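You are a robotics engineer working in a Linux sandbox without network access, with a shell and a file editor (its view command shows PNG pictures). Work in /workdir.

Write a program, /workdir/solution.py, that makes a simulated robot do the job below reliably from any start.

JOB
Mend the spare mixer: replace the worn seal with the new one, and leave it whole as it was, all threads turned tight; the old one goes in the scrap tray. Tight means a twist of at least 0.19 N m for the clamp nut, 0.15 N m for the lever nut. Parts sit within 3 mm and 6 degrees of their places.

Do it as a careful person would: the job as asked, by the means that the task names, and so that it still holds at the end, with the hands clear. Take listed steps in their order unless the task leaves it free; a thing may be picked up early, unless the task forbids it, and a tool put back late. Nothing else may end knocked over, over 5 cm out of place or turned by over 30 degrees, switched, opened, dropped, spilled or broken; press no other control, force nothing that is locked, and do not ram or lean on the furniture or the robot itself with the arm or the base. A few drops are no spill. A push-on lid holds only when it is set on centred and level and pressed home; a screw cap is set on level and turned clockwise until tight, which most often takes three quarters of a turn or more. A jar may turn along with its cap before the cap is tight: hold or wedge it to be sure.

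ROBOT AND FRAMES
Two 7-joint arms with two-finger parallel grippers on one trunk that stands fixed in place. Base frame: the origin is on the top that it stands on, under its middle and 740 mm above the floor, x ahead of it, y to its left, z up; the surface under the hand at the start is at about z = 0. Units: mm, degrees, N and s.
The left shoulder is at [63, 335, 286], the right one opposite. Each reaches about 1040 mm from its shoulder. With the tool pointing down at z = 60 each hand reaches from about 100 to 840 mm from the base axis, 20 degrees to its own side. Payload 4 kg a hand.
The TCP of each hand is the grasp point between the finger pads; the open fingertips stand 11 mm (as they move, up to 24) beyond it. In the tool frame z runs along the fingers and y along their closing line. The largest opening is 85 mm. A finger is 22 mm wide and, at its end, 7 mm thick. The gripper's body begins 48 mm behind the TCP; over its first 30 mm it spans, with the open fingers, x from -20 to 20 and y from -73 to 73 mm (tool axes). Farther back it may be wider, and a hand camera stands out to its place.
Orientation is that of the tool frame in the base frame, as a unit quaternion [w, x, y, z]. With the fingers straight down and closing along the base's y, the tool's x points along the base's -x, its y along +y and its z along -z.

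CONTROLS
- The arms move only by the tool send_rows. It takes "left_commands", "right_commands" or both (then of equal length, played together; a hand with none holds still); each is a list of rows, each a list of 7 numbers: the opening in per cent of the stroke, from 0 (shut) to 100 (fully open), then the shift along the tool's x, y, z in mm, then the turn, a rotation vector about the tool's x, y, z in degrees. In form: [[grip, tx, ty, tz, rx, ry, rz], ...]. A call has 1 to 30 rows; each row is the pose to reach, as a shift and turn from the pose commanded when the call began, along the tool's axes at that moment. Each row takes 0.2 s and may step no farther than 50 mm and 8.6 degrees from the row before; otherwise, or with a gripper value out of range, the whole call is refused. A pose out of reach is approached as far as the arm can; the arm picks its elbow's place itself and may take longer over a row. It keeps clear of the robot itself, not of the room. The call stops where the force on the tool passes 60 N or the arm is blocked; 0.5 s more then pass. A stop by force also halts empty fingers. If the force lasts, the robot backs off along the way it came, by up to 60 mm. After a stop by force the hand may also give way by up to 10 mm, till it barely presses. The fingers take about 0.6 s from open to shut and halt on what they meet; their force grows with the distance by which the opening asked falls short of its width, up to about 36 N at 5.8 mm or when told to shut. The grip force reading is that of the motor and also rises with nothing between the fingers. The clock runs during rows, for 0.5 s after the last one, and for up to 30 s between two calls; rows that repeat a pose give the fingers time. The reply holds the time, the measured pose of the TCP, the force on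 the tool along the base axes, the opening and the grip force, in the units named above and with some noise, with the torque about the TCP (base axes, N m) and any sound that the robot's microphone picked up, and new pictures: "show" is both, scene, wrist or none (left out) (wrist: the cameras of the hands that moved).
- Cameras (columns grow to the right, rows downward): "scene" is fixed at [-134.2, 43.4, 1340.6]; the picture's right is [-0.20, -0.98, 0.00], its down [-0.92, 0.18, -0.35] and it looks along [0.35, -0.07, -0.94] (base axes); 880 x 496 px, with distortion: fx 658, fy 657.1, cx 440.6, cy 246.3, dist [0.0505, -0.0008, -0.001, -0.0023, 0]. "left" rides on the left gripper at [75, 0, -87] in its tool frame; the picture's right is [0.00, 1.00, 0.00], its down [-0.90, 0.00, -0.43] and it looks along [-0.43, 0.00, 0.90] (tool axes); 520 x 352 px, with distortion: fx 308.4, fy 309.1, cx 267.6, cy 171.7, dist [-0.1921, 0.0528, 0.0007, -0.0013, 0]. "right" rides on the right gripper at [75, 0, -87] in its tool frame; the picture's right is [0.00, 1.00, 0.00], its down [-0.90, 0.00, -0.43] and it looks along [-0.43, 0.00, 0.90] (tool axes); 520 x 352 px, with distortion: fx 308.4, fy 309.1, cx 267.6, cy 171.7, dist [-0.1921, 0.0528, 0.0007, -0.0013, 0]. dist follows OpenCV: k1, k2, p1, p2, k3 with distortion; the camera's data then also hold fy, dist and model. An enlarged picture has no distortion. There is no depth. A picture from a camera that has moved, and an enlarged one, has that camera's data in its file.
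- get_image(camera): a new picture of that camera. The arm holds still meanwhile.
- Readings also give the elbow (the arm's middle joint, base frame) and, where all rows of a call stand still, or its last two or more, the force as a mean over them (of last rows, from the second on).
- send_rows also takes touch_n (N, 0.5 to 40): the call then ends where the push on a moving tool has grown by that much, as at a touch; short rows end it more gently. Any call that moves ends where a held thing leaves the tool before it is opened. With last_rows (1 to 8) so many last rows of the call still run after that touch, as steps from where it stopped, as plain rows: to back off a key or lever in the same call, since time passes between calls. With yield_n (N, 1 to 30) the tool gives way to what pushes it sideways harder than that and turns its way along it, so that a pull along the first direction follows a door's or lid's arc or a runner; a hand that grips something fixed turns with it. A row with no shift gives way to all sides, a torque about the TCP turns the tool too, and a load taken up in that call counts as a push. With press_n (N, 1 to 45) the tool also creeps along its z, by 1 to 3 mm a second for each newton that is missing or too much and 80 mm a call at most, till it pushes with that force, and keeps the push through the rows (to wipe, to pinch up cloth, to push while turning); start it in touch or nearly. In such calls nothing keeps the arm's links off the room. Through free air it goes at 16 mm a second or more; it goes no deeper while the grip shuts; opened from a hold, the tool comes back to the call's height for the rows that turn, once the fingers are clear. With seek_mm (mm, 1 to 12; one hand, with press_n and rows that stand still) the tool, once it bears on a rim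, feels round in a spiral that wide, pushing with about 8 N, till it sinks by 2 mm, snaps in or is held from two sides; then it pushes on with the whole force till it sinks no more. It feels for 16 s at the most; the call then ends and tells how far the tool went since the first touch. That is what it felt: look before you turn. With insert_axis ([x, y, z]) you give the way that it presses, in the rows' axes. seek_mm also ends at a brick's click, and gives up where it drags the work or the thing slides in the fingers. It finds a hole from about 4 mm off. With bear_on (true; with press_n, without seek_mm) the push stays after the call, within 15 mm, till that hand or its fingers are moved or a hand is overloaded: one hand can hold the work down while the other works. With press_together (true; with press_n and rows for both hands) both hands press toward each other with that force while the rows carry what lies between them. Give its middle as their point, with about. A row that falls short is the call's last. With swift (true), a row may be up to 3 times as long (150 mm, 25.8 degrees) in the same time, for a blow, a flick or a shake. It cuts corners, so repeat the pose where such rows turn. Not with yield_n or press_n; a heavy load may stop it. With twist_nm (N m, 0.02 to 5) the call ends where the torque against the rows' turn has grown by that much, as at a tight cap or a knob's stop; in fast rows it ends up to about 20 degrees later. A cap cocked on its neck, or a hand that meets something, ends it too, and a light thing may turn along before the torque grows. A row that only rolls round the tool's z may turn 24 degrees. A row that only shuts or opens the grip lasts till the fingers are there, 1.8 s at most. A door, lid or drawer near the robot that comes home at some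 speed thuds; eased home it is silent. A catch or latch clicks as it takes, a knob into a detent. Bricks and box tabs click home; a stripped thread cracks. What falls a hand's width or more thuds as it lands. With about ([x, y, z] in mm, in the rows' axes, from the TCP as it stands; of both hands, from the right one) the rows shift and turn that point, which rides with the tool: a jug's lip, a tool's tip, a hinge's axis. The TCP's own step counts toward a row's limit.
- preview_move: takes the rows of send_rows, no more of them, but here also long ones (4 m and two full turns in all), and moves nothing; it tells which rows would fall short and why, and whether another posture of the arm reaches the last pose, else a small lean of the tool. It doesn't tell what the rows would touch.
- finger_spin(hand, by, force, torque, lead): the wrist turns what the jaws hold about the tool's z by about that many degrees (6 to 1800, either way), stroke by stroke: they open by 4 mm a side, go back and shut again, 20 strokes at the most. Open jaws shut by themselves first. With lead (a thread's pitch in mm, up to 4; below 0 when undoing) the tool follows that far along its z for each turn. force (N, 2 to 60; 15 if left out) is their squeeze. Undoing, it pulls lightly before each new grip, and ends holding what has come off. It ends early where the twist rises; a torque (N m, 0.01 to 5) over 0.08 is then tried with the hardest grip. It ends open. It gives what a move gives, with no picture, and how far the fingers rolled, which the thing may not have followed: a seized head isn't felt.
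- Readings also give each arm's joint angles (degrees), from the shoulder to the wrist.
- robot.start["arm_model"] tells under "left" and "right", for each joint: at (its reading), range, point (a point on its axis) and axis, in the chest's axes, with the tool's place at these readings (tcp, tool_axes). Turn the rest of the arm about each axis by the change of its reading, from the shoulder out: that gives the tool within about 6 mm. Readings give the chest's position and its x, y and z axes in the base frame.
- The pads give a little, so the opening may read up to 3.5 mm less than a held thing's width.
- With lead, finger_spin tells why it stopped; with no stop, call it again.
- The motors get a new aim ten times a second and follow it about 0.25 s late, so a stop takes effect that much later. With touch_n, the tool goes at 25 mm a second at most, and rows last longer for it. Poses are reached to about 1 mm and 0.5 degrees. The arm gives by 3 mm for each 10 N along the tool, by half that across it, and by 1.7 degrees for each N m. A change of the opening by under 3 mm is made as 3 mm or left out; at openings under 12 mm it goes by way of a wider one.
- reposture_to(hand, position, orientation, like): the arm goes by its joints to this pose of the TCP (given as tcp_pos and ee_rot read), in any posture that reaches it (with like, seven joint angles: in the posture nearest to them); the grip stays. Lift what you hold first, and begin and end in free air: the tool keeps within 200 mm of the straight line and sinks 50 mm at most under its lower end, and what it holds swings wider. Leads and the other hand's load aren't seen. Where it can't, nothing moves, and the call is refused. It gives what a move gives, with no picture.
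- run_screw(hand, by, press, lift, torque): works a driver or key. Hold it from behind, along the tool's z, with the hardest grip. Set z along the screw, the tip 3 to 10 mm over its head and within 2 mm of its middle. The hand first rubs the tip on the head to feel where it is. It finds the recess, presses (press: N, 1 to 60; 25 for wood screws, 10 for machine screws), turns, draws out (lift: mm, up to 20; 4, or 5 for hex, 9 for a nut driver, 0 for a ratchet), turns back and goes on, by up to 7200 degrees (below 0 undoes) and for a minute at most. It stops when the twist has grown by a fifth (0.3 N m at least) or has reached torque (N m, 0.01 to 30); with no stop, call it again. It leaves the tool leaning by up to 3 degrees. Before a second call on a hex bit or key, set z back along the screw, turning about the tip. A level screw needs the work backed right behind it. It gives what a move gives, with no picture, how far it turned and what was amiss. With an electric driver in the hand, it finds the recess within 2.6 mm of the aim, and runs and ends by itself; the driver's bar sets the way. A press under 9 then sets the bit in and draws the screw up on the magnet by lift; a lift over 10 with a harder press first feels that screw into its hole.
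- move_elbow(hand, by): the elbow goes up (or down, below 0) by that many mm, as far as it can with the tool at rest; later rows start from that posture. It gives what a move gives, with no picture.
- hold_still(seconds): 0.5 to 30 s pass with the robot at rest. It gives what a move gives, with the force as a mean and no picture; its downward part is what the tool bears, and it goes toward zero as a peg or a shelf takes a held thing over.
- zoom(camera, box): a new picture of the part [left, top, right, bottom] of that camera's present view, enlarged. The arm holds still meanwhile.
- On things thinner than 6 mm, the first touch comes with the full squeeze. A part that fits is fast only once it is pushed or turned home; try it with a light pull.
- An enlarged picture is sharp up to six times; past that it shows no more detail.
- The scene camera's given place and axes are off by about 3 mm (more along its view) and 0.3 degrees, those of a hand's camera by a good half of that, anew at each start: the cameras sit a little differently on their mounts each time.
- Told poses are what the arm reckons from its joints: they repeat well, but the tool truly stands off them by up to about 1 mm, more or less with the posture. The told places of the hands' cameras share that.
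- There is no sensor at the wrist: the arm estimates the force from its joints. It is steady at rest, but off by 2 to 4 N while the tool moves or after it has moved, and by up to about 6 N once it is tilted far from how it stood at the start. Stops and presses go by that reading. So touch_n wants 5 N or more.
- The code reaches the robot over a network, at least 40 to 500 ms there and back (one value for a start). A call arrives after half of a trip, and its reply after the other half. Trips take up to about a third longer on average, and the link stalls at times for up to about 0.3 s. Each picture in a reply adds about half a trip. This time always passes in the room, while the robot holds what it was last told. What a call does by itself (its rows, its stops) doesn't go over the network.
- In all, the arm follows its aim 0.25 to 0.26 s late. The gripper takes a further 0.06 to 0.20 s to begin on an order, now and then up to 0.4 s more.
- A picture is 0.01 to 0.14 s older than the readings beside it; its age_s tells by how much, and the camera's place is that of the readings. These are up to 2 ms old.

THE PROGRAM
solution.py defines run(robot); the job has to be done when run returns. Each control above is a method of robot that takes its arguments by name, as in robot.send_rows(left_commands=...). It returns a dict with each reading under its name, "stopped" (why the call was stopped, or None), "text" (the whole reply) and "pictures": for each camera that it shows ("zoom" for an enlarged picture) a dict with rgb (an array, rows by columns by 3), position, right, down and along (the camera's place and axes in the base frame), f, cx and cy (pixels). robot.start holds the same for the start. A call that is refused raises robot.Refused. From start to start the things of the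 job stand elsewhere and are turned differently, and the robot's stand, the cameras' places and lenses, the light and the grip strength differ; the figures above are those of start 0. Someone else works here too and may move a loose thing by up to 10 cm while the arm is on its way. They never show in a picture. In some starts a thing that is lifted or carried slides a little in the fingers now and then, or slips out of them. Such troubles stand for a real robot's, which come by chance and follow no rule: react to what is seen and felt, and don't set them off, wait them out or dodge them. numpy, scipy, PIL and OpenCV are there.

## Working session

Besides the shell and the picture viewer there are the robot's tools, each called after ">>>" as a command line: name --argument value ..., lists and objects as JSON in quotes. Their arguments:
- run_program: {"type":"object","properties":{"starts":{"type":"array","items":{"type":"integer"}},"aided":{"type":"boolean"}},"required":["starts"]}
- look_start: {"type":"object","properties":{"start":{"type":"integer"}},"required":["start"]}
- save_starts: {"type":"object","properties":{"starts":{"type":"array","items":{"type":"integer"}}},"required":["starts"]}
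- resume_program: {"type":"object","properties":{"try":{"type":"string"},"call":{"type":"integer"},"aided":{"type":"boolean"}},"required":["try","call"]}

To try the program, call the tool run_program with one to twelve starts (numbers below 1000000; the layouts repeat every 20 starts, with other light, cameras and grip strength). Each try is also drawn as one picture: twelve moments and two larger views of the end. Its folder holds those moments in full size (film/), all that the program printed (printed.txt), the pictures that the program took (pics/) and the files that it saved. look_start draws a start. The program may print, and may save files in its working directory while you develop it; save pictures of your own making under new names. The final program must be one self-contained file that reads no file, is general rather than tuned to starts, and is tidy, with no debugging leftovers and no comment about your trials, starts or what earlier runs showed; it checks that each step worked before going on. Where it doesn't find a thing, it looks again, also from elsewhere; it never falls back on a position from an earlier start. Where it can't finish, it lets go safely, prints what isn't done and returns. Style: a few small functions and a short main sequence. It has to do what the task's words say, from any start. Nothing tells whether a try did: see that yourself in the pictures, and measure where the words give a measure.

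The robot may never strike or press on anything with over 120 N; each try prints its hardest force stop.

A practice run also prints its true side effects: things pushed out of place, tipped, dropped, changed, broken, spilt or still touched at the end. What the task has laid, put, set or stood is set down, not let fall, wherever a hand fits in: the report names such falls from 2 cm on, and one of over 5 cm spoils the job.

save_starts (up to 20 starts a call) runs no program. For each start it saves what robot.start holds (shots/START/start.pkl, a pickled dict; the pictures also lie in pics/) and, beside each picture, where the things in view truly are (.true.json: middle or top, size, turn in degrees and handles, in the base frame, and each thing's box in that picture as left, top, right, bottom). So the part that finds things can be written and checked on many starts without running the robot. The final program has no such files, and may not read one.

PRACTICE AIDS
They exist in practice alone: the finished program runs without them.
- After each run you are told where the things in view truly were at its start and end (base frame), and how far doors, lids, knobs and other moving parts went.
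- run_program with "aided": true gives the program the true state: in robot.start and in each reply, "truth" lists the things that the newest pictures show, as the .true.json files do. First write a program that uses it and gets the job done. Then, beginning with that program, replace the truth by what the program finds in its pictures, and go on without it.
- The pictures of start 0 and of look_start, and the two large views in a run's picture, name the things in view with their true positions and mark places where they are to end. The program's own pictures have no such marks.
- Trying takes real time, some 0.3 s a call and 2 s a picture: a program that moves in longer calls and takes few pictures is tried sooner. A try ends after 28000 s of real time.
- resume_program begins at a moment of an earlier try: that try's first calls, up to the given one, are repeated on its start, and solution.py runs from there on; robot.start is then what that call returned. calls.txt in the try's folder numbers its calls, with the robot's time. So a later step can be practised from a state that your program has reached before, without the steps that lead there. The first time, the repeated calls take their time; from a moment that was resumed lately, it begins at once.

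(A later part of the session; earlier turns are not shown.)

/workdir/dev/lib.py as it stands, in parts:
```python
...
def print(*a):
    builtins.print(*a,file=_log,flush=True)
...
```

```bash
cd /workdir && ls && ls runs dev && nproc && free -g
```

```text
dev
mont.py
pics
runs
shots
solution.py
start0
tab.py
dev:
__pycache__
aided.py
lib.py
p.sh

runs:
002_start1
003_start2
004_start3
005_start0
006_start0
007_start0
008_start0
009_start0
010_start0
011_start0
012_start0
013_start0
014_start0
015_start17
015_start5
2
               total        used        free      shared  buff/cache   available
Mem:               3           0           3           0           0           3
Swap:              0           0           0
```

```bash
cd /workdir && cat dev/aided.py && cat dev/lib.py
```

```text
import numpy as np, cv2, pickle, os, builtins
from scipy.spatial.transform import Rotation as Ro
np.set_printoptions(precision=1,suppress=True,linewidth=200)
LOG=open('log.txt','a')
def log(*a): builtins.print(*a,file=LOG,flush=True)
DOWN=np.diag([-1.,1,-1])
def Rz(a): return Ro.from_euler('z',a,degrees=True).as_matrix()
def tip(w):
    s=-0.089+w/114.3
    return 10.6+57.15*(np.sqrt(1-s*s)-0.756)
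def wrap(a,p=360): return (a+p/2)%p-p/2
def project(pic,P):
    P=np.atleast_2d(P)-pic['position']
    x=P@pic['right']/(P@pic['along']);y=P@pic['down']/(P@pic['along'])
    if 'dist' in pic:
        k1,k2,p1,p2,k3=pic['dist'];r2=x*x+y*y;g=1+k1*r2+k2*r2**2+k3*r2**3
        x,y=x*g+2*p1*x*y+p2*(r2+2*x*x),y*g+p1*(r2+2*y*y)+2*p2*x*y
    return np.c_[pic['cx']+pic['f']*x,pic['cy']+pic.get('fy',pic['f'])*y]
TR={}
class Arm:
    def __init__(s,robot,hand):
        s.r=robot;s.h=hand;s.last=robot.start;s.grip=100;s.pos=s.p;s.rot=s.R;s.yaw=0
        s.cam=dict(robot.start['pictures'][hand]);s.p0=s.p;s.R0=s.R
    def g(s,k): return s.last[s.h+'_'+k]
    @property
    def p(s): return np.array(s.g('tcp_pos'),float)
    @property
    def R(s):
        q=s.g('ee_rot');return Ro.from_quat([*q[1:],q[0]]).as_matrix()
    def st(s,tag=''):
        log(f"[{s.r._n}] {tag} {s.h[0]} t={s.last['time_s']} p={s.p} err={s.p-s.pos} yaw={s.yaw:.1f} F={s.g('ft_force')} Mz={s.g('moment')[2]} open={s.g('opening')} gf={s.g('finger_force')} j={np.round(s.g('joint angles')).astype(int)} {s.last['stopped'] or ''}")
    def go(s,p=None,yaw=None,grip=None,step=35,turn=8,**k):
        if grip is not None: s.grip=grip
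        p=s.pos if p is None else np.array(p,float); yaw=s.yaw if yaw is None else yaw
        p0,y0=s.pos,s.yaw
        n=int(max(1,np.ceil(np.linalg.norm(p-p0)/step),np.ceil(abs(yaw-y0)/turn)))
        way=[(p0+(p-p0)*i/n,y0+(yaw-y0)*i/n) for i in range(1,n+1)]
        for i in range(0,n,30):
            w=way[i:i+30]
            rows=[]
            for q,y in w:
                rv=Ro.from_matrix(s.rot.T@Rz(y)@DOWN).as_rotvec(degrees=True)
                a=np.linalg.norm(rv)
                if abs(rv[2]+(y-s.yaw))>180: rv=rv*(a-360)/a
                if abs(yaw-y0)>8*n: rv[:2]=0
                rows.append([float(v) for v in (s.grip,*(s.rot.T@(q-s.pos)),*rv)])
            s.last=r=s.r.send_rows(**{s.h+'_commands':rows},show='none',**k)
            for l in r['text'].split('\n'):
                if not l.startswith(('left','right','chest','time_s','stopped in','stops so')) and l not in SEEN: SEEN.add(l);log('   >>',s.r._n,l)
            d=np.linalg.norm(w[-1][0]-s.pos)
            s.pos=w[-1][0];s.rot=s.rot@Ro.from_rotvec(rows[-1][4:],degrees=True).as_matrix()
            g=1 if r['stopped'] else (0.2 if d<60 else 0.6)
            s.pos=s.pos+g*(s.p-s.pos);s.rot=s.rot@Ro.from_rotvec((1 if r['stopped'] else .2)*Ro.from_matrix(s.rot.T@s.R).as_rotvec()).as_matrix()
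            y=np.degrees(np.arctan2(-s.rot[1,0],-s.rot[0,0]))
            if r['stopped']:
                import re
                m=re.search(r'row (\d+)',r['stopped']);ref=w[min(len(w),int(m.group(1)))-1][1] if m else w[-1][1]
            else: ref=w[-1][1]
            s.yaw=ref+wrap(y-ref)
            if r['stopped']: return r['stopped']
    def at(s,z,**k): return s.go([*s.pos[:2],z],**k)
    def fingers(s,g):
        s.grip=g;s.last=s.r.send_rows(**{s.h+'_commands':[[g,0,0,0,0,0,0]]},show='none')
    def shot(s,tag,P=None,half=40):
        if P is None: r=s.r.get_image(camera=s.h);pic=r['pictures'][s.h]
        else:
            c=dict(s.cam);M=s.R@s.R0.T
            c['position']=s.p+M@(c['position']-s.p0)
            for k in('right','down','along'): c[k]=M@c[k]
            u,v=project(c,P)[0];h=half*c['f']/((np.array(P)-c['position'])@c['along']);H,W=c['rgb'].shape[:2]
            v=np.clip(v,h,H-h)
            r=s.r.zoom(camera=s.h,box=[int(max(0,u-h*W/H)),int(max(0,v-h)),int(min(W,u+h*W/H)),int(min(H,v+h))]);pic=r['pictures']['zoom']
        return keep(s.r,tag,r,pic,s)
SEEN=set()
def keep(robot,tag,r,pic,A=None):
    T={t['name']:t for t in r.get('truth') or [] if 'centre' in t}
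    for n,t in T.items():
        if n in TR and np.linalg.norm(np.subtract(t['centre'],TR[n]['centre']))>4 and n!=HELD[0] and not(n=='thrust ring' and HELD[0]=='mixer cartridge'): log('   MOVED',robot._n,tag,n,TR[n]['centre'],TR[n]['yaw'],'->',t['centre'],t['yaw'],t['tilt'])
    TR.update(T)
    os.makedirs('rec',exist_ok=True)
    pickle.dump(dict(tag=tag,pic=pic,truth=dict(TR),seen=list(T),hand=A and A.h,p=A and A.p,R=A and A.R,open=A and A.g('opening')),open(f'rec/{robot._n:03d}_{tag.replace(" ","_")}.pkl','wb'))
    return T
HELD=[None]
# width, height, fingertips over foot, seat
PART={'lever nut':(25,15,1.5,167),'mixer lever':(42,20,3,147),'chrome cover':(55,70,40,76),'clamp nut':(44,64,36,78.5),
      'mixer cartridge':(35,83,17,93),'worn seal':(35,7,1,86),'new seal':(35,7,1,86)}
def hh(n): return PART[n][2]+tip(PART[n][0])
def op(n,more=22): return min(100,(PART[n][0]+more)/.85)
def centre(n):
    t=TR[n];c=np.array(t['centre'],float)
    if n=='mixer lever': c[:2]-=33.5*np.array([np.sin(np.radians(t['yaw'])),-np.cos(np.radians(t['yaw']))])
    return c
def inhand(A,n,tag):
    T=A.shot(f'hand {n} {tag}',A.p+[0,0,PART[n][1]*.6-hh(n)],max(25,PART[n][1]*.6))
    t=T.get(n)
    log('   inhand',n,tag,t and (A.R.T@(centre(n)-A.p),'yaw',round(wrap(t['yaw']+90-A.yaw)),'tilt',t['tilt']),'open',A.g('opening'))
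def unscrew(A,m,n,turns,pitch,y0):
    z=PART[n][3]+hh(n)
    A.go([*m,z+30],y0,op(n,14));A.at(z,step=10)
    k=int(np.ceil(turns*1.5))
    for i in range(k):
        A.fingers(0);z+=pitch*240/360
        if A.go([*m,z],y0+240,turn=23): A.st('odd')
        if i<k-1: A.fingers(op(n,14));A.go([*m,z],y0,turn=23)
    A.st('unscrewed')
def screw(A,m,n,pitch,y0,tw):
    z=A.pos[2]-1
    for i in range(12):
        z-=pitch*240/360
        if A.go([*m,z],y0,turn=15,twist_nm=tw): A.st('twist');break
        A.fingers(op(n,14));A.go([*m,z],y0+240,turn=23);A.fingers(0)
    for i in range(2 if n=='clamp nut' else 4):
        A.go(yaw=A.yaw-(1 if n=='clamp nut' else 4),turn=1);A.st('more')
    A.fingers(op(n,14))
def park(A,m,n,xy,z0=0):
    HELD[0]=n
    inhand(A,n,'0')
    if A.at(182+hh(n) if 'seal' not in n and 'cart' not in n else 110+hh(n),step=8): A.st('odd')
    inhand(A,n,'1')
    A.go([*xy,A.pos[2]],0);A.at(z0+hh(n)+12);inhand(A,n,'2')
    A.at(z0+hh(n)-6,touch_n=7,step=5);A.st('down '+n)
    A.fingers(op(n,14));A.at(z0+PART[n][1]+50);A.fingers(100);A.shot('parked '+n);HELD[0]=None
def fetch(A,m,n,yaw=None):
    c=centre(n);A.at(240);A.go([*c[:2],240],0 if yaw is None else yaw,100);A.shot('far '+n)
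    c=centre(n);f=TR[n]['foot_top_z'][0]
    A.go([*c[:2],f+PART[n][1]+45]);A.shot('near '+n,[*c[:2],f+PART[n][1]*.8],45)
    c=centre(n);y=TR[n]['yaw']+90
    y={'lever nut':0,'chrome cover':0,'clamp nut':wrap(y,60),'new seal':A.yaw}.get(n,wrap(y))
    A.go([*c[:2],A.pos[2]],y,op(n));A.at(f+hh(n),step=10);A.fingers(0);A.st('got '+n);HELD[0]=n
    inhand(A,n,'3')
    A.at(182+hh(n) if 'seal' not in n and 'cart' not in n else 110+hh(n),step=20)
    inhand(A,n,'4')
def fit(A,m,n,yaw):
    A.go([*m,A.pos[2]],yaw);inhand(A,n,'5')
    for k in range(3):
        A.at(PART[n][3]+hh(n)-4,touch_n=7,step=5);A.st('fit '+n)
        if A.p[2]<PART[n][3]+hh(n)+8: break
    inhand(A,n,'6')
def run(robot):
    keep(robot,'scene0',robot.start,robot.start['pictures']['scene'])
    A=Arm(robot,'left');B=Arm(robot,'right')
    B.go([250,-520,420]);B.st('rest');A.go([380,450,420]);A.st('rest')
    r=robot.get_image(camera='scene');keep(robot,'scene',r,r['pictures']['scene'])
    A.go([250,0,420],0);A.shot('survey')
    m=centre('lever nut')[:2]
    A.go([*m,300]);A.shot('over')
    A.go([*m,225])
    for y in (0,80,160,240):
        A.go([*m,225],y,turn=23);A.shot(f'cal {y}',[*m,170],40)
    A.go([*m,225],0,turn=23)
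    y0=m[1]+370
    spots={'lever nut':(520,y0+100),'mixer lever':(520,y0),'chrome cover':(440,y0+100),'clamp nut':(350,y0),'mixer cartridge':(350,y0+100)}
    for n in ('lever nut','mixer lever','chrome cover','clamp nut','mixer cartridge','worn seal'):
        top=176 if n!='worn seal' else 100
        A.at(240);A.go([*m,240],0,100);A.at(top+40);A.shot('mixer '+n,[*m,PART[n][3]+PART[n][1]*.8],45 if top>100 else 30)
        if n=='lever nut': unscrew(A,m,n,6.5,1,0)
        elif n=='clamp nut': unscrew(A,m,n,3.3,1.5,0)
        else:
            A.go([*m,A.pos[2]],wrap(TR[n]['yaw']+90) if n in('mixer lever','mixer cartridge') else 0,op(n));A.at(PART[n][3]+hh(n),step=10);A.fingers(0);A.st('got '+n)
        if n=='worn seal': park(A,m,n,TR['scrap tray']['centre'][:2],4)
        else: park(A,m,n,spots[n])
    A.at(240);A.go([*m,240],0,100);A.at(140);A.shot('mixer pins',[*m,90],30)
    for n in ('new seal','mixer cartridge','clamp nut','chrome cover','mixer lever','lever nut'):
        if n=='new seal':
            c=centre(n);fetch(A,m,n,0 if c[0]>200 else 180);y=A.yaw-wrap(TR[n]['yaw']+90,180)
        else:
            fetch(A,m,n);y=240 if 'nut' in n else 0
        fit(A,m,n,y)
        if n=='lever nut': screw(A,m,n,1,0,.4)
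        elif n=='clamp nut': screw(A,m,n,1.5,0,.5)
        else: A.fingers(op(n,14))
        top=176 if n!='new seal' else 100
        A.at(top+40);A.go([*m,top+40],0,100,turn=23);A.shot('fitted '+n,[*m,PART[n][3]+PART[n][1]*.8],45 if top>100 else 30);HELD[0]=None
        t=TR[n];log('   FITTED',n,centre(n)-[*m,0],t['yaw'],t['tilt'],t['foot_top_z'])
    A.at(300);A.shot('end')
import numpy as np, cv2, json, pickle
from scipy.spatial.transform import Rotation as Ro
np.set_printoptions(precision=2,suppress=True,linewidth=200)
DOWN=np.diag([-1.,1,-1])
def Rz(a): return Ro.from_euler('z',a,degrees=True).as_matrix()
def down(yaw=0,tilt=0): return Rz(yaw)@DOWN@Ro.from_euler('y',tilt,degrees=True).as_matrix()
class Arm:
    def __init__(s,robot,hand):
        s.r=robot;s.h=hand;s.last=robot.start;s.grip=min(100,robot.start.get(hand+'_opening',85)/0.85)
    def upd(s,r):
        if s.h+'_tcp_pos' in r: s.last=r
        return r
    @property
    def p(s): return np.array(s.last[s.h+'_tcp_pos'],float)
    @property
    def R(s):
        q=s.last[s.h+'_ee_rot'];return Ro.from_quat([*q[1:],q[0]]).as_matrix()
    @property
    def yaw(s):
        x=-s.R[:,0];return np.degrees(np.arctan2(x[1],x[0]))
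    def st(s,tag=''):
        L=s.last;h=s.h
        print(f"[{s.r._n}] {tag} t={L['time_s']} p={s.p} yaw={s.yaw:.1f} z={s.R[:,2]} F={L[h+'_ft_force']} M={L[h+'_moment']} open={L[h+'_opening']} gf={L[h+'_finger_force']} j={L[h+'_joint angles']} stop={L['stopped']}")
    def rows(s,rows,**k):
        k.setdefault('show','none')
        return s.upd(s.r.send_rows(**{s.h+'_commands':[[float(v) for v in r] for r in rows]},**k))
    def go(s,p=None,R=None,grip=None,step=35,**k):
        if grip is not None: s.grip=grip
        p=s.p if p is None else np.array(p,float); R=s.R if R is None else R
        while True:
            d=s.R.T@(p-s.p);w=Ro.from_matrix(s.R.T@R).as_rotvec(degrees=True)
            n=int(max(1,np.ceil(np.linalg.norm(d)/step),np.ceil(np.linalg.norm(w)/8)))
            m=min(n,30)
            r=s.rows([[s.grip,*(d*i/n),*(w*i/n)] for i in range(1,m+1)],**k)
            if n==m or r['stopped']: return r
    def setgrip(s,g,**k):
        s.grip=g
        return s.rows([[g,0,0,0,0,0,0]]*2,**k)
    def call(s,name,**k):
        r=s.upd(getattr(s.r,name)(hand=s.h,**k));return r
    def pic(s): return s.r.get_image(camera=s.h)
    def zoom(s,box): return s.r.zoom(camera=s.h,box=box)
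def truth(r,name):
    for t in r.get('truth') or []:
        if t['name']==name and 'centre' in t: return t
def ptruth(r,skip=('glass','jar','leaflet','rack')):
    for t in r.get('truth') or []:
        if not any(k in t['name'] for k in skip): print('   ',{k:v for k,v in t.items() if k!='box'})
def project(pic,P):
    P=np.atleast_2d(P)-pic['position']
    x=P@pic['right']/(P@pic['along']);y=P@pic['down']/(P@pic['along'])
    if 'dist' in pic:
        k1,k2,p1,p2,k3=pic['dist'];r2=x*x+y*y;g=1+k1*r2+k2*r2**2+k3*r2**3
        x,y=x*g+2*p1*x*y+p2*(r2+2*x*x),y*g+p1*(r2+2*y*y)+2*p2*x*y
    return np.c_[pic['cx']+pic['f']*x,pic['cy']+pic.get('fy',pic['f'])*y]
def zoom_at(robot,cam,P,half):
    pic=robot.get_image(camera=cam)['pictures'][cam]
    u,v=project(pic,P)[0];d=np.linalg.norm(np.array(P)-pic['position']);h=half*pic['f']/d
    H,W=pic['rgb'].shape[:2]
    return robot.zoom(camera=cam,box=[int(max(0,u-h*W/H)),int(max(0,v-h)),int(min(W,u+h*W/H)),int(min(H,v+h))])
def extra(r):
    print('  >>',[l for l in r['text'].split('\n') if not l.startswith(('left_','right_','chest','time_s'))], r['stopped'])
def side_view(A,target,az,dist=230,el=15,roll=0):
    """put A's camera at dist from target, at azimuth az and elevation el, camera above the fingers"""
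    a=np.radians(az);e=np.radians(el)
    back=np.array([np.cos(a)*np.cos(e),np.sin(a)*np.cos(e),np.sin(e)])
    along=-back;right=np.cross(along,[0,0,1.]);right/=np.linalg.norm(right);dn=np.cross(along,right)
    C=np.c_[right,dn,along]
    T=np.c_[[0,1,0],[-.903,0,-.43],[-.43,0,.903]]
    R=Ro.from_matrix(C@T.T).as_matrix()
    return np.array(target)+back*dist-R@np.array([75,0,-88]),R
import builtins,os
_log=open('log.txt','a') if 'runs' in os.getcwd() else None
def print(*a):
    builtins.print(*a,file=_log,flush=True)
def tip(w):
    s=-0.089+w/114.3
    return 10.6+57.15*(np.sqrt(1-s*s)-0.756)
def fine(A,p,R=None,tol=0.25,n=4,**k):
    A.go(p,R,**k)
    for i in range(n):
        if np.linalg.norm(A.p-p)<tol or A.last['stopped']:break
        A.go(p,R)
    return i
def pt(r,*names):
    for n in names:
        t=truth(r,n)
        if t: print('   ',n,t['centre'],t['size'],'yaw',t['yaw'],'tilt',t['tilt'],t['foot_top_z'])
def setdown(A,xy,z,yaw=0,open_to=100,zsafe=260):
    A.go([*A.p[:2],max(zsafe,A.p[2])])
    A.go([*xy,A.p[2]],down(yaw));A.go([*xy,z+12],down(yaw))
    A.go([*xy,z-6],touch_n=6);A.st('touch')
    A.setgrip(open_to);A.go([*xy,zsafe]);A.setgrip(100)
```

```bash
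cd /workdir && ls runs/015_start5/rec runs/015_start17/rec | tr '\n' ' '; cat mont.py; cat tab.py; python3 tab.py | cut -c1-200; python3 -c "
import pickle
s=pickle.load(open('shots/0/start.pkl','rb'))
print(s.keys()); print(s['arm_model']); print(s['text'][:3000])"
```

```text
runs/015_start17/rec: 001_scene0.pkl 004_scene.pkl 006_survey.pkl 008_over.pkl 011_cal_0.pkl 013_cal_80.pkl 015_cal_160.pkl 017_cal_240.pkl 022_mixer_lever_nut.pkl 063_hand_lever_nut_0.pkl 065_hand_lever_nut_1.pkl 068_hand_lever_nut_2.pkl 073_parked_lever_nut.pkl 077_mixer_mixer_lever.pkl 081_hand_mixer_lever_0.pkl 083_hand_mixer_lever_1.pkl 086_hand_mixer_lever_2.pkl 091_parked_mixer_lever.pkl 095_mixer_chrome_cover.pkl 099_hand_chrome_cover_0.pkl 101_hand_chrome_cover_1.pkl 104_hand_chrome_cover_2.pkl 109_parked_chrome_cover.pkl 113_mixer_clamp_nut.pkl 134_hand_clamp_nut_0.pkl 136_hand_clamp_nut_1.pkl 140_hand_clamp_nut_2.pkl 145_parked_clamp_nut.pkl 149_mixer_mixer_cartridge.pkl 153_hand_mixer_cartridge_0.pkl 155_hand_mixer_cartridge_1.pkl 158_hand_mixer_cartridge_2.pkl 163_parked_mixer_cartridge.pkl 167_mixer_worn_seal.pkl 171_hand_worn_seal_0.pkl 173_hand_worn_seal_1.pkl 176_hand_worn_seal_2.pkl 181_parked_worn_seal.pkl 185_mixer_pins.pkl 188_far_new_seal.pkl 190_near_new_seal.pkl 194_hand_new_seal_3.pkl 196_hand_new_seal_4.pkl 198_hand_new_seal_5.pkl 200_hand_new_seal_6.pkl 204_fitted_new_seal.pkl 207_far_mixer_cartridge.pkl 209_near_mixer_cartridge.pkl 213_hand_mixer_cartridge_3.pkl 215_hand_mixer_cartridge_4.pkl 217_hand_mixer_cartridge_5.pkl 219_hand_mixer_cartridge_6.pkl 223_fitted_mixer_cartridge.pkl 226_far_clamp_nut.pkl 228_near_clamp_nut.pkl 232_hand_clamp_nut_3.pkl 234_hand_clamp_nut_4.pkl 237_hand_clamp_nut_5.pkl 239_hand_clamp_nut_6.pkl 293_fitted_clamp_nut.pkl 296_far_chrome_cover.pkl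 298_near_chrome_cover.pkl 302_hand_chrome_cover_3.pkl 304_hand_chrome_cover_4.pkl 306_hand_chrome_cover_5.pkl 310_hand_chrome_cover_6.pkl 314_fitted_chrome_cover.pkl 317_far_mixer_lever.pkl 319_near_mixer_lever.pkl 323_hand_mixer_lever_3.pkl 325_hand_mixer_lever_4.pkl 327_hand_mixer_lever_5.pkl 331_hand_mixer_lever_6.pkl 335_fitted_mixer_lever.pkl 338_far_lever_nut.pkl 340_near_lever_nut.pkl 344_hand_lever_nut_3.pkl 346_hand_lever_nut_4.pkl 349_hand_lever_nut_5.pkl 351_hand_lever_nut_6.pkl 407_fitted_lever_nut.pkl 409_end.pkl  runs/015_start5/rec: 001_scene0.pkl 004_scene.pkl 006_survey.pkl 008_over.pkl 011_cal_0.pkl 013_cal_80.pkl 015_cal_160.pkl 017_cal_240.pkl 022_mixer_lever_nut.pkl 063_hand_lever_nut_0.pkl 065_hand_lever_nut_1.pkl 069_hand_lever_nut_2.pkl 074_parked_lever_nut.pkl 078_mixer_mixer_lever.pkl 082_hand_mixer_lever_0.pkl 084_hand_mixer_lever_1.pkl 087_hand_mixer_lever_2.pkl 092_parked_mixer_lever.pkl 096_mixer_chrome_cover.pkl 100_hand_chrome_cover_0.pkl 102_hand_chrome_cover_1.pkl 105_hand_chrome_cover_2.pkl 110_parked_chrome_cover.pkl 114_mixer_clamp_nut.pkl 135_hand_clamp_nut_0.pkl 137_hand_clamp_nut_1.pkl 141_hand_clamp_nut_2.pkl 146_parked_clamp_nut.pkl 150_mixer_mixer_cartridge.pkl 154_hand_mixer_cartridge_0.pkl 156_hand_mixer_cartridge_1.pkl 159_hand_mixer_cartridge_2.pkl 164_parked_mixer_cartridge.pkl 168_mixer_worn_seal.pkl 172_hand_worn_seal_0.pkl 174_hand_worn_seal_1.pkl 177_hand_worn_seal_2.pkl 182_parked_worn_seal.pkl 186_mixer_pins.pkl 189_far_new_seal.pkl 191_near_new_seal.pkl 195_hand_new_seal_3.pkl 197_hand_new_seal_4.pkl 199_hand_new_seal_5.pkl 201_hand_new_seal_6.pkl 205_fitted_new_seal.pkl 208_far_mixer_cartridge.pkl 210_near_mixer_cartridge.pkl 214_hand_mixer_cartridge_3.pkl 216_hand_mixer_cartridge_4.pkl 218_hand_mixer_cartridge_5.pkl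 220_hand_mixer_cartridge_6.pkl 224_fitted_mixer_cartridge.pkl 227_far_clamp_nut.pkl 229_near_clamp_nut.pkl 233_hand_clamp_nut_3.pkl 235_hand_clamp_nut_4.pkl 238_hand_clamp_nut_5.pkl 240_hand_clamp_nut_6.pkl 263_fitted_clamp_nut.pkl 266_far_chrome_cover.pkl 268_near_chrome_cover.pkl 272_hand_chrome_cover_3.pkl 274_hand_chrome_cover_4.pkl 276_hand_chrome_cover_5.pkl 280_hand_chrome_cover_6.pkl 284_fitted_chrome_cover.pkl 287_far_mixer_lever.pkl 289_near_mixer_lever.pkl 293_hand_mixer_lever_3.pkl 295_hand_mixer_lever_4.pkl 297_hand_mixer_lever_5.pkl 299_hand_mixer_lever_6.pkl 303_fitted_mixer_lever.pkl 306_far_lever_nut.pkl 308_near_lever_nut.pkl 312_hand_lever_nut_3.pkl 314_hand_lever_nut_4.pkl 316_hand_lever_nut_5.pkl 318_hand_lever_nut_6.pkl 374_fitted_lever_nut.pkl 376_end.pkl import sys
from PIL import Image, ImageDraw
def mont(files,out,cols=2,scale=1.0):
    ims=[Image.open(f).convert('RGB') for f in files]
    w=max(i.width for i in ims);h=max(i.height for i in ims)
    w=int(w*scale);h=int(h*scale)
    rows=(len(ims)+cols-1)//cols
    W=Image.new('RGB',(w*cols,h*rows))
    for k,(i,f) in enumerate(zip(ims,files)):
        i=i.resize((int(i.width*scale),int(i.height*scale)),Image.LANCZOS)
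        d=ImageDraw.Draw(i); d.text((3,3),'/'.join(f.split('/')[-3::2]),fill=(255,255,0))
        W.paste(i,(w*(k%cols),h*(k//cols)))
    W.save(out)
if __name__=='__main__':
    mont(sys.argv[4:],sys.argv[1],int(sys.argv[2]),float(sys.argv[3]))
import json,pickle,glob,sys
import numpy as np
for s in range(20):
    d=pickle.load(open(f'shots/{s}/start.pkl','rb'))
    T={}
    for c in('scene','left','right'):
        for t in json.load(open(f'shots/{s}/pics/000_{c}.true.json'))['things']:
            if 'centre' in t: T.setdefault(t['name'],t)
    print(s,'cam',d['pictures']['scene']['position'],d['pictures']['scene']['f'],'L',d['left_tcp_pos'],'R',d['right_tcp_pos'])
    for n in('new seal','mixer lever','chrome cover','lever nut','scrap tray','spare mixer leaflet'):
        t=T.get(n)
        print('    ',n,t and (t['centre'],t['size'],t['yaw']))
    print('    others',sorted(set(T)-{'new seal','mixer lever','chrome cover','lever nut','scrap tray','spare mixer leaflet'}))
0 cam [-134.2   43.4 1340.6] 658.0 L [456.0, 58.8, 430.1] R [392.3, -239.7, 378.4]
     new seal ([215.0, 46.0, 22.0], [35.0, 35.0, 7.0], -119.0)
     mixer lever ([246.0, -120.0, 162.0], [42.0, 109.0, 30.0], -90.0)
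     chrome cover ([279.0, -120.0, 111.0], [55.0, 55.0, 70.0], -90.0)
     lever nut ([279.0, -120.0, 174.0], [25.0, 25.0, 15.0], -90.0)
     scrap tray ([349.0, 111.0, 13.0], [130.0, 95.0, 26.0], -105.0)
     spare mixer leaflet ([538.0, -109.0, 133.0], [420.0, 193.0, 265.0], -91.0)
    others ['cherry jar', 'glass lid', 'yellow plum jar']
1 cam [-126.5  174.7  995.7] 505.8 L [321.4, 195.5, 422.9] R [353.6, -128.1, 418.4]
     new seal ([146.0, 138.0, 22.0], [35.0, 35.0, 7.0], -58.0)
     mixer lever ([246.0, -20.0, 162.0], [42.0, 109.0, 30.0], -90.0)
     chrome cover ([279.0, -20.0, 111.0], [55.0, 55.0, 70.0], -90.0)
     lever nut ([279.0, -20.0, 174.0], [25.0, 25.0, 15.0], -90.0)
     scrap tray ([363.0, 148.0, 13.0], [130.0, 95.0, 26.0], -79.0)
     spare mixer leaflet ([550.0, -24.0, 133.0], [420.0, 193.0, 265.0], -90.0)
    others ['cherry jar', 'glass lid', 'yellow plum jar']
2 cam [ -83.9  -15.1 1004.5] 645.0 L [323.6, 191.8, 459.6] R [358.4, -113.9, 399.0]
     new seal ([217.0, 153.0, 22.0], [35.0, 35.0, 7.0], -83.0)
     mixer lever ([296.0, -20.0, 162.0], [42.0, 109.0, 30.0], -90.0)
     chrome cover ([329.0, -20.0, 111.0], [55.0, 55.0, 70.0], -90.0)
     lever nut ([329.0, -20.0, 174.0], [25.0, 25.0, 15.0], -90.0)
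     scrap tray None
     spare mixer leaflet ([585.0, 7.0, 133.0], [420.0, 193.0, 265.0], -89.0)
    others ['cherry jar', 'glass lid', 'yellow plum jar']
3 cam [ -50.6  115.6 1033.3] 576.2 L [364.8, 91.6, 370.6] R [293.0, -236.8, 434.2]
     new seal ([156.0, 6.0, 22.0], [35.0, 35.0, 7.0], -71.0)
     mixer lever ([246.0, -120.0, 162.0], [42.0, 109.0, 30.0], -90.0)
     chrome cover ([279.0, -120.0, 111.0], [55.0, 55.0, 70.0], -90.0)
     lever nut ([279.0, -120.0, 174.0], [25.0, 25.0, 15.0], -90.0)
     scrap tray ([345.0, 117.0, 13.0], [130.0, 95.0, 26.0], -87.0)
     spare mixer leaflet ([540.0, -127.0, 133.0], [420.0, 193.0, 265.0], -88.0)
    others ['cherry jar', 'glass lid', 'seal stand', 'yellow plum jar']
4 cam [ -31.  -295.2  991.8] 625.8 L [538.4, 73.3, 359.7] R [283.1, -247.9, 447.5]
     new seal ([122.0, -16.0, 22.0], [35.0, 35.0, 7.0], -109.0)
     mixer lever ([246.0, -120.0, 162.0], [42.0, 109.0, 30.0], -90.0)
     chrome cover ([279.0, -120.0, 111.0], [55.0, 55.0, 70.0], -90.0)
     lever nut ([279.0, -120.0, 174.0], [25.0, 25.0, 15.0], -90.0)
     scrap tray ([348.0, 2.0, 13.0], [130.0, 95.0, 26.0], -11.0)
     spare mixer leaflet ([536.0, -22.0, 133.0], [420.0, 193.0, 265.0], -91.0)
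    others ['cherry jar', 'glass lid', 'yellow plum jar']
5 cam [  81.6  -15.  1014.6] 611.5 L [366.8, 85.2, 375.8] R [381.8, -256.6, 379.1]
     new seal ([329.0, 37.0, 22.0], [35.0, 35.0, 7.0], -53.0)
     mixer lever ([346.0, -120.0, 162.0], [42.0, 109.0, 30.0], -90.0)
     chrome cover ([379.0, -120.0, 111.0], [55.0, 55.0, 70.0], -90.0)
     lever nut ([379.0, -120.0, 174.0], [25.0, 25.0, 15.0], -90.0)
     scrap tray ([466.0, 68.0, 13.0], [130.0, 95.0, 26.0], -120.0)
     spare mixer leaflet ([653.0, -137.0, 133.0], [420.0, 193.0, 265.0], -90.0)
    others ['cherry jar', 'glass lid', 'seal stand', 'yellow plum jar']
6 cam [  83.2   47.5 1031.3] 658.0 L [363.2, 100.0, 387.9] R [340.0, -160.8, 426.0]
     new seal ([302.0, 83.0, 22.0], [35.0, 35.0, 7.0], -97.0)
     mixer lever ([296.0, -70.0, 162.0], [42.0, 109.0, 30.0], -90.0)
     chrome cover ([329.0, -70.0, 111.0], [55.0, 55.0, 70.0], -90.0)
     lever nut ([329.0, -70.0, 174.0], [25.0, 25.0, 15.0], -90.0)
     scrap tray ([413.0, 168.0, 13.0], [130.0, 95.0, 26.0], -94.0)
     spare mixer leaflet ([597.0, -98.0, 133.0], [420.0, 193.0, 265.0], -90.0)
    others ['cherry jar', 'glass lid', 'seal stand', 'yellow plum jar']
7 cam [-111.2  120.4 1355.2] 658.0 L [366.4, 86.8, 422.6] R [400.4, -226.1, 358.0]
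     new seal ([228.0, -45.0, 22.0], [35.0, 35.0, 7.0], -91.0)
     mixer lever ([346.0, -120.0, 162.0], [42.0, 109.0, 30.0], -90.0)
     chrome cover ([379.0, -120.0, 111.0], [55.0, 55.0, 70.0], -90.0)
     lever nut ([379.0, -120.0, 174.0], [25.0, 25.0, 15.0], -90.0)
     scrap tray ([440.0, 127.0, 13.0], [130.0, 95.0, 26.0], -95.0)
     spare mixer leaflet ([649.0, -62.0, 133.0], [420.0, 193.0, 265.0], -89.0)
    others ['cherry jar', 'glass lid', 'seal stand', 'yellow plum jar']
8 cam [-116.6  152.1  989.6] 566.8 L [367.0, 80.6, 418.7] R [289.3, -240.7, 423.9]
     new seal ([166.0, 47.0, 22.0], [35.0, 35.0, 7.0], -108.0)
     mixer lever ([196.0, -120.0, 162.0], [42.0, 109.0, 30.0], -90.0)
     chrome cover ([229.0, -120.0, 111.0], [55.0, 55.0, 70.0], -90.0)
     lever nut ([229.0, -120.0, 174.0], [25.0, 25.0, 15.0], -90.0)
     scrap tray ([297.0, 126.0, 13.0], [130.0, 95.0, 26.0], -97.0)
     spare mixer leaflet ([493.0, -100.0, 133.0], [420.0, 193.0, 265.0], -88.0)
    others ['cherry jar', 'glass lid', 'yellow plum jar']
9 cam [  86.9 -680.3  749.6] 658.0 L [357.6, 116.6, 388.3] R [330.2, -179.9, 444.2]
     new seal ([306.0, 39.0, 22.0], [35.0, 35.0, 7.0], -108.0)
     mixer lever ([346.0, -120.0, 162.0], [42.0, 109.0, 30.0], -90.0)
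     chrome cover ([379.0, -120.0, 111.0], [55.0, 55.0, 70.0], -90.0)
     lever nut ([379.0, -120.0, 174.0], [25.0, 25.0, 15.0], -90.0)
     scrap tray ([448.0, 125.0, 13.0], [130.0, 95.0, 26.0], -105.0)
     spare mixer leaflet None
    others ['seal stand']
10 cam [ -22.7   59.3 1322.6] 658.0 L [372.3, -54.6, 461.1] R [377.0, -501.2, 385.7]
     new seal ([253.0, -171.0, 22.0], [35.0, 35.0, 7.0], -67.0)
     mixer lever ([346.0, -220.0, 162.0], [42.0, 109.0, 30.0], -90.0)
     chrome cover ([379.0, -220.0, 111.0], [55.0, 55.0, 70.0], -90.0)
     lever nut ([379.0, -220.0, 174.0], [25.0, 25.0, 15.0], -90.0)
     scrap tray None
     spare mixer leaflet None
    others ['cherry jar', 'glass lid', 'preserving rack', 'yellow plum jar']
11 cam [ -63.5 -246.6 1037.1] 533.4 L [376.8, 8.4, 449.3] R [355.2, -292.4, 351.4]
     new seal ([122.0, -59.0, 22.0], [35.0, 35.0, 7.0], -87.0)
     mixer lever ([246.0, -120.0, 162.0], [42.0, 109.0, 30.0], -90.0)
     chrome cover ([279.0, -120.0, 111.0], [55.0, 55.0, 70.0], -90.0)
     lever nut ([279.0, -120.0, 174.0], [25.0, 25.0, 15.0], -90.0)
     scrap tray ([331.0, 75.0, 13.0], [130.0, 95.0, 26.0], -88.0)
     spare mixer leaflet ([533.0, -148.0, 133.0], [420.0, 193.0, 265.0], -89.0)
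    others ['cherry jar', 'glass lid', 'yellow plum jar']
12 cam [  41.  -143.3 1023.6] 565.1 L [369.6, 73.6, 375.3] R [361.7, -284.6, 362.6]
     new seal ([217.0, -35.0, 22.0], [35.0, 35.0, 7.0], -81.0)
     mixer lever ([346.0, -120.0, 162.0], [42.0, 109.0, 30.0], -90.0)
     chrome cover ([379.0, -120.0, 111.0], [55.0, 55.0, 70.0], -90.0)
     lever nut ([379.0, -120.0, 174.0], [25.0, 25.0, 15.0], -90.0)
     scrap tray ([448.0, 119.0, 13.0], [130.0, 95.0, 26.0], -68.0)
     spare mixer leaflet ([641.0, -81.0, 133.0], [420.0, 193.0, 265.0], -93.0)
    others ['cherry jar', 'glass lid', 'seal stand', 'yellow plum jar']
13 cam [ -33.3 -125.3  980.2] 658.0 L [351.6, 132.8, 380.1] R [343.9, -151.8, 426.1]
     new seal ([235.0, 108.0, 22.0], [35.0, 35.0, 7.0], -110.0)
     mixer lever ([246.0, -70.0, 162.0], [42.0, 109.0, 30.0], -90.0)
     chrome cover ([279.0, -70.0, 111.0], [55.0, 55.0, 70.0], -90.0)
     lever nut ([279.0, -70.0, 174.0], [25.0, 25.0, 15.0], -90.0)
     scrap tray ([363.0, 102.0, 13.0], [130.0, 95.0, 26.0], -84.0)
     spare mixer leaflet ([543.0, -45.0, 133.0], [420.0, 193.0, 265.0], -89.0)
    others ['glass lid', 'seal stand', 'yellow plum jar']
14 cam [-10.2 -97.2 992.5] 658.0 L [353.1, 130.8, 380.6] R [347.4, -144.6, 436.9]
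     new seal ([303.0, 46.0, 22.0], [35.0, 35.0, 7.0], -127.0)
     mixer lever ([346.0, -70.0, 162.0], [42.0, 109.0, 30.0], -90.0)
     chrome cover ([379.0, -70.0, 111.0], [55.0, 55.0, 70.0], -90.0)
     lever nut ([379.0, -70.0, 174.0], [25.0, 25.0, 15.0], -90.0)
     scrap tray ([461.0, 96.0, 13.0], [130.0, 95.0, 26.0], -97.0)
     spare mixer leaflet None
    others ['cherry jar', 'glass lid', 'seal stand', 'yellow plum jar']
15 cam [-130.4  458.9  766.3] 658.0 L [364.0, 95.3, 389.4] R [372.2, -270.4, 360.6]
     new seal ([280.0, 62.0, 22.0], [35.0, 35.0, 7.0], -126.0)
     mixer lever ([346.0, -120.0, 162.0], [42.0, 109.0, 30.0], -90.0)
     chrome cover ([379.0, -120.0, 111.0], [55.0, 55.0, 70.0], -90.0)
     lever nut ([379.0, -120.0, 174.0], [25.0, 25.0, 15.0], -90.0)
     scrap tray ([441.0, 117.0, 13.0], [130.0, 95.0, 26.0], -108.0)
     spare mixer leaflet ([639.0, -133.0, 133.0], [420.0, 193.0, 265.0], -89.0)
    others ['cherry jar', 'glass lid', 'seal stand', 'yellow plum jar']
16 cam [-181.    37.6 1338.2] 658.0 L [332.0, 176.0, 401.5] R [354.7, -124.2, 396.7]
     new seal ([243.0, 73.0, 22.0], [35.0, 35.0, 7.0], -56.0)
     mixer lever ([346.0, -20.0, 162.0], [42.0, 109.0, 30.0], -90.0)
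     chrome cover ([379.0, -20.0, 111.0], [55.0, 55.0, 70.0], -90.0)
     lever nut ([379.0, -20.0, 174.0], [25.0, 25.0, 15.0], -90.0)
     scrap tray ([438.0, 214.0, 13.0], [130.0, 95.0, 26.0], -73.0)
     spare mixer leaflet ([637.0, -20.0, 133.0], [420.0, 193.0, 265.0], -92.0)
    others ['cherry jar', 'glass lid', 'seal stand', 'yellow plum jar']
17 cam [  16.7  190.3 1035.1] 653.7 L [330.7, 180.3, 435.2] R [356.2, -119.1, 410.5]
     new seal ([117.0, 22.0, 22.0], [35.0, 35.0, 7.0], -115.0)
     mixer lever ([246.0, -20.0, 162.0], [42.0, 109.0, 30.0], -90.0)
     chrome cover ([279.0, -20.0, 111.0], [55.0, 55.0, 70.0], -90.0)
     lever nut ([279.0, -20.0, 174.0], [25.0, 25.0, 15.0], -90.0)
     scrap tray ([349.0, 108.0, 13.0], [130.0, 95.0, 26.0], -122.0)
     spare mixer leaflet ([546.0, -20.0, 133.0], [420.0, 193.0, 265.0], -90.0)
    others ['cherry jar', 'glass lid', 'yellow plum jar']
18 cam [  12.1 -259.6 1017.9] 658.0 L [430.0, 162.8, 356.3] R [382.5, -255.9, 389.5]
     new seal ([126.0, 17.0, 22.0], [35.0, 35.0, 7.0], -116.0)
     mixer lever ([246.0, -70.0, 162.0], [42.0, 109.0, 30.0], -90.0)
     chrome cover ([279.0, -70.0, 111.0], [55.0, 55.0, 70.0], -90.0)
     lever nut ([279.0, -70.0, 174.0], [25.0, 25.0, 15.0], -90.0)
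     scrap tray ([356.0, 73.0, 13.0], [130.0, 95.0, 26.0], -106.0)
     spare mixer leaflet ([547.0, -61.0, 133.0], [420.0, 193.0, 265.0], -89.0)
    others ['glass lid', 'yellow plum jar']
19 cam [  14.2  -62.9 1035.9] 521.6 L [456.2, -57.7, 367.7] R [333.9, -316.4, 395.4]
     new seal ([195.0, -104.0, 22.0], [35.0, 35.0, 7.0], -84.0)
     mixer lever ([346.0, -220.0, 162.0], [42.0, 109.0, 30.0], -90.0)
     chrome cover ([379.0, -220.0, 111.0], [55.0, 55.0, 70.0], -90.0)
     lever nut ([379.0, -220.0, 174.0], [25.0, 25.0, 15.0], -90.0)
     scrap tray ([473.0, -33.0, 13.0], [130.0, 95.0, 26.0], -89.0)
     spare mixer leaflet ([637.0, -172.0, 133.0], [420.0, 193.0, 265.0], -90.0)
    others ['cherry jar', 'glass lid', 'seal stand', 'yellow plum jar']
dict_keys(['stopped', 'text', 'time_s', 'left_tcp_pos', 'left_ee_rot', 'left_ft_force', 'left_moment', 'left_opening', 'left_finger_force', 'left_joint angles', 'left_elbow', 'right_tcp_pos', 'right_ee_rot', 'right_ft_force', 'right_moment', 'right_opening', 'right_finger_force', 'right_joint angles', 'right_elbow', 'chest position', 'chest axes', 'pictures', 'arm_model'])
{'left': {'at': [29.75, 24.76, -8.72, 52.41, 3.74, 103.05, 143.17], 'range': [[-175.0, 175.0], [-126.0, 126.0], [-175.0, 175.0], [2.0, 145.0], [-175.0, 175.0], [-117.0, 117.0], [-175.0, 175.0]], 'point': [[60.0, 330.0, -128.3], [62.7, 334.7, 0.0], [142.3, 296.5, 191.1], [214.9, 247.7, 382.5], [373.5, 121.0, 430.0], [456.0, 58.9, 454.0], [455.9, 58.8, 286.5]], 'axis': [[0.0, 0.0, -1.0], [0.4963, 0.8682, 0.0], [0.3636, -0.2078, 0.9081], [0.61, 0.7898, -0.0635], [0.7797, -0.584, 0.226], [0.5995, 0.8004, 0.0001], [0.0002, -0.0001, -1.0]], 'slides': [False, False, False, False, False, False, False], 'tcp': [456.0, 58.8, 144.5], 'tool_axes': [[-1.0, 0.0001,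 -0.0002], [0.0001, 1.0, -0.0001], [0.0002, -0.0001, -1.0]]}, 'right': {'at': [-43.92, 14.98, -75.33, 87.52, 14.45, 88.65, 148.69], 'range': [[-175.0, 175.0], [-126.0, 126.0], [-175.0, 175.0], [2.0, 145.0], [-175.0, 175.0], [-117.0, 117.0], [-175.0, 175.0]], 'point': [[60.0, -330.0, -128.3], [56.3, -333.9, 0.0], [91.0, -376.2, 203.3], [127.0, -408.6, 408.1], [302.0, -295.2, 404.7], [392.4, -240.1, 402.2], [392.3, -239.8, 234.8]], 'axis': [[0.0, 0.0, 1.0], [0.6936, 0.7204, 0.0], [-0.1862, 0.1793, -0.966], [-0.4975, 0.8306, 0.2501], [-0.8545, -0.5189, 0.0236], [-0.519, 0.8548, 0.0006], [0.0004, -0.0005, 1.0]], 'slides': [False, False, False, False, False, False, False], 'tcp': [392.2, -239.8, 92.7], 'tool_axes': [[-1.0, 0.0008, 0.0004], [0.0008, 1.0, 0.0005], [-0.0004, 0.0005, -1.0]]}}
time_s: 0.0
left_tcp_pos: [456.0, 58.8, 430.1]
left_ee_rot: [0.0, 0.0, 1.0, 0.0]
left_ft_force: [0.0, 0.0, 0.0]
left_moment: [0.0, 0.0, 0.0]
left_opening: 85.2
left_finger_force: 0.0
left_joint angles: [29.8, 24.8, -8.7, 52.4, 3.7, 103.0, 143.2]
left_elbow: [214.8, 247.8, 667.9]
right_tcp_pos: [392.3, -239.7, 378.4]
right_ee_rot: [0.0, 0.0, 1.0, 0.0]
right_ft_force: [0.0, 0.0, 0.0]
right_moment: [0.0, 0.0, 0.0]
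right_opening: 85.2
right_finger_force: 0.0
right_joint angles: [-43.9, 15.0, -75.3, 87.5, 14.5, 88.6, 148.7]
right_elbow: [127.0, -409.0, 693.8]
chest position: [-0.1, 0.1, 285.9]
chest axes: [[1.0, 0.0, 0.0], [0.0, 1.0, 0.0], [0.0, 0.0, 1.0]]
```

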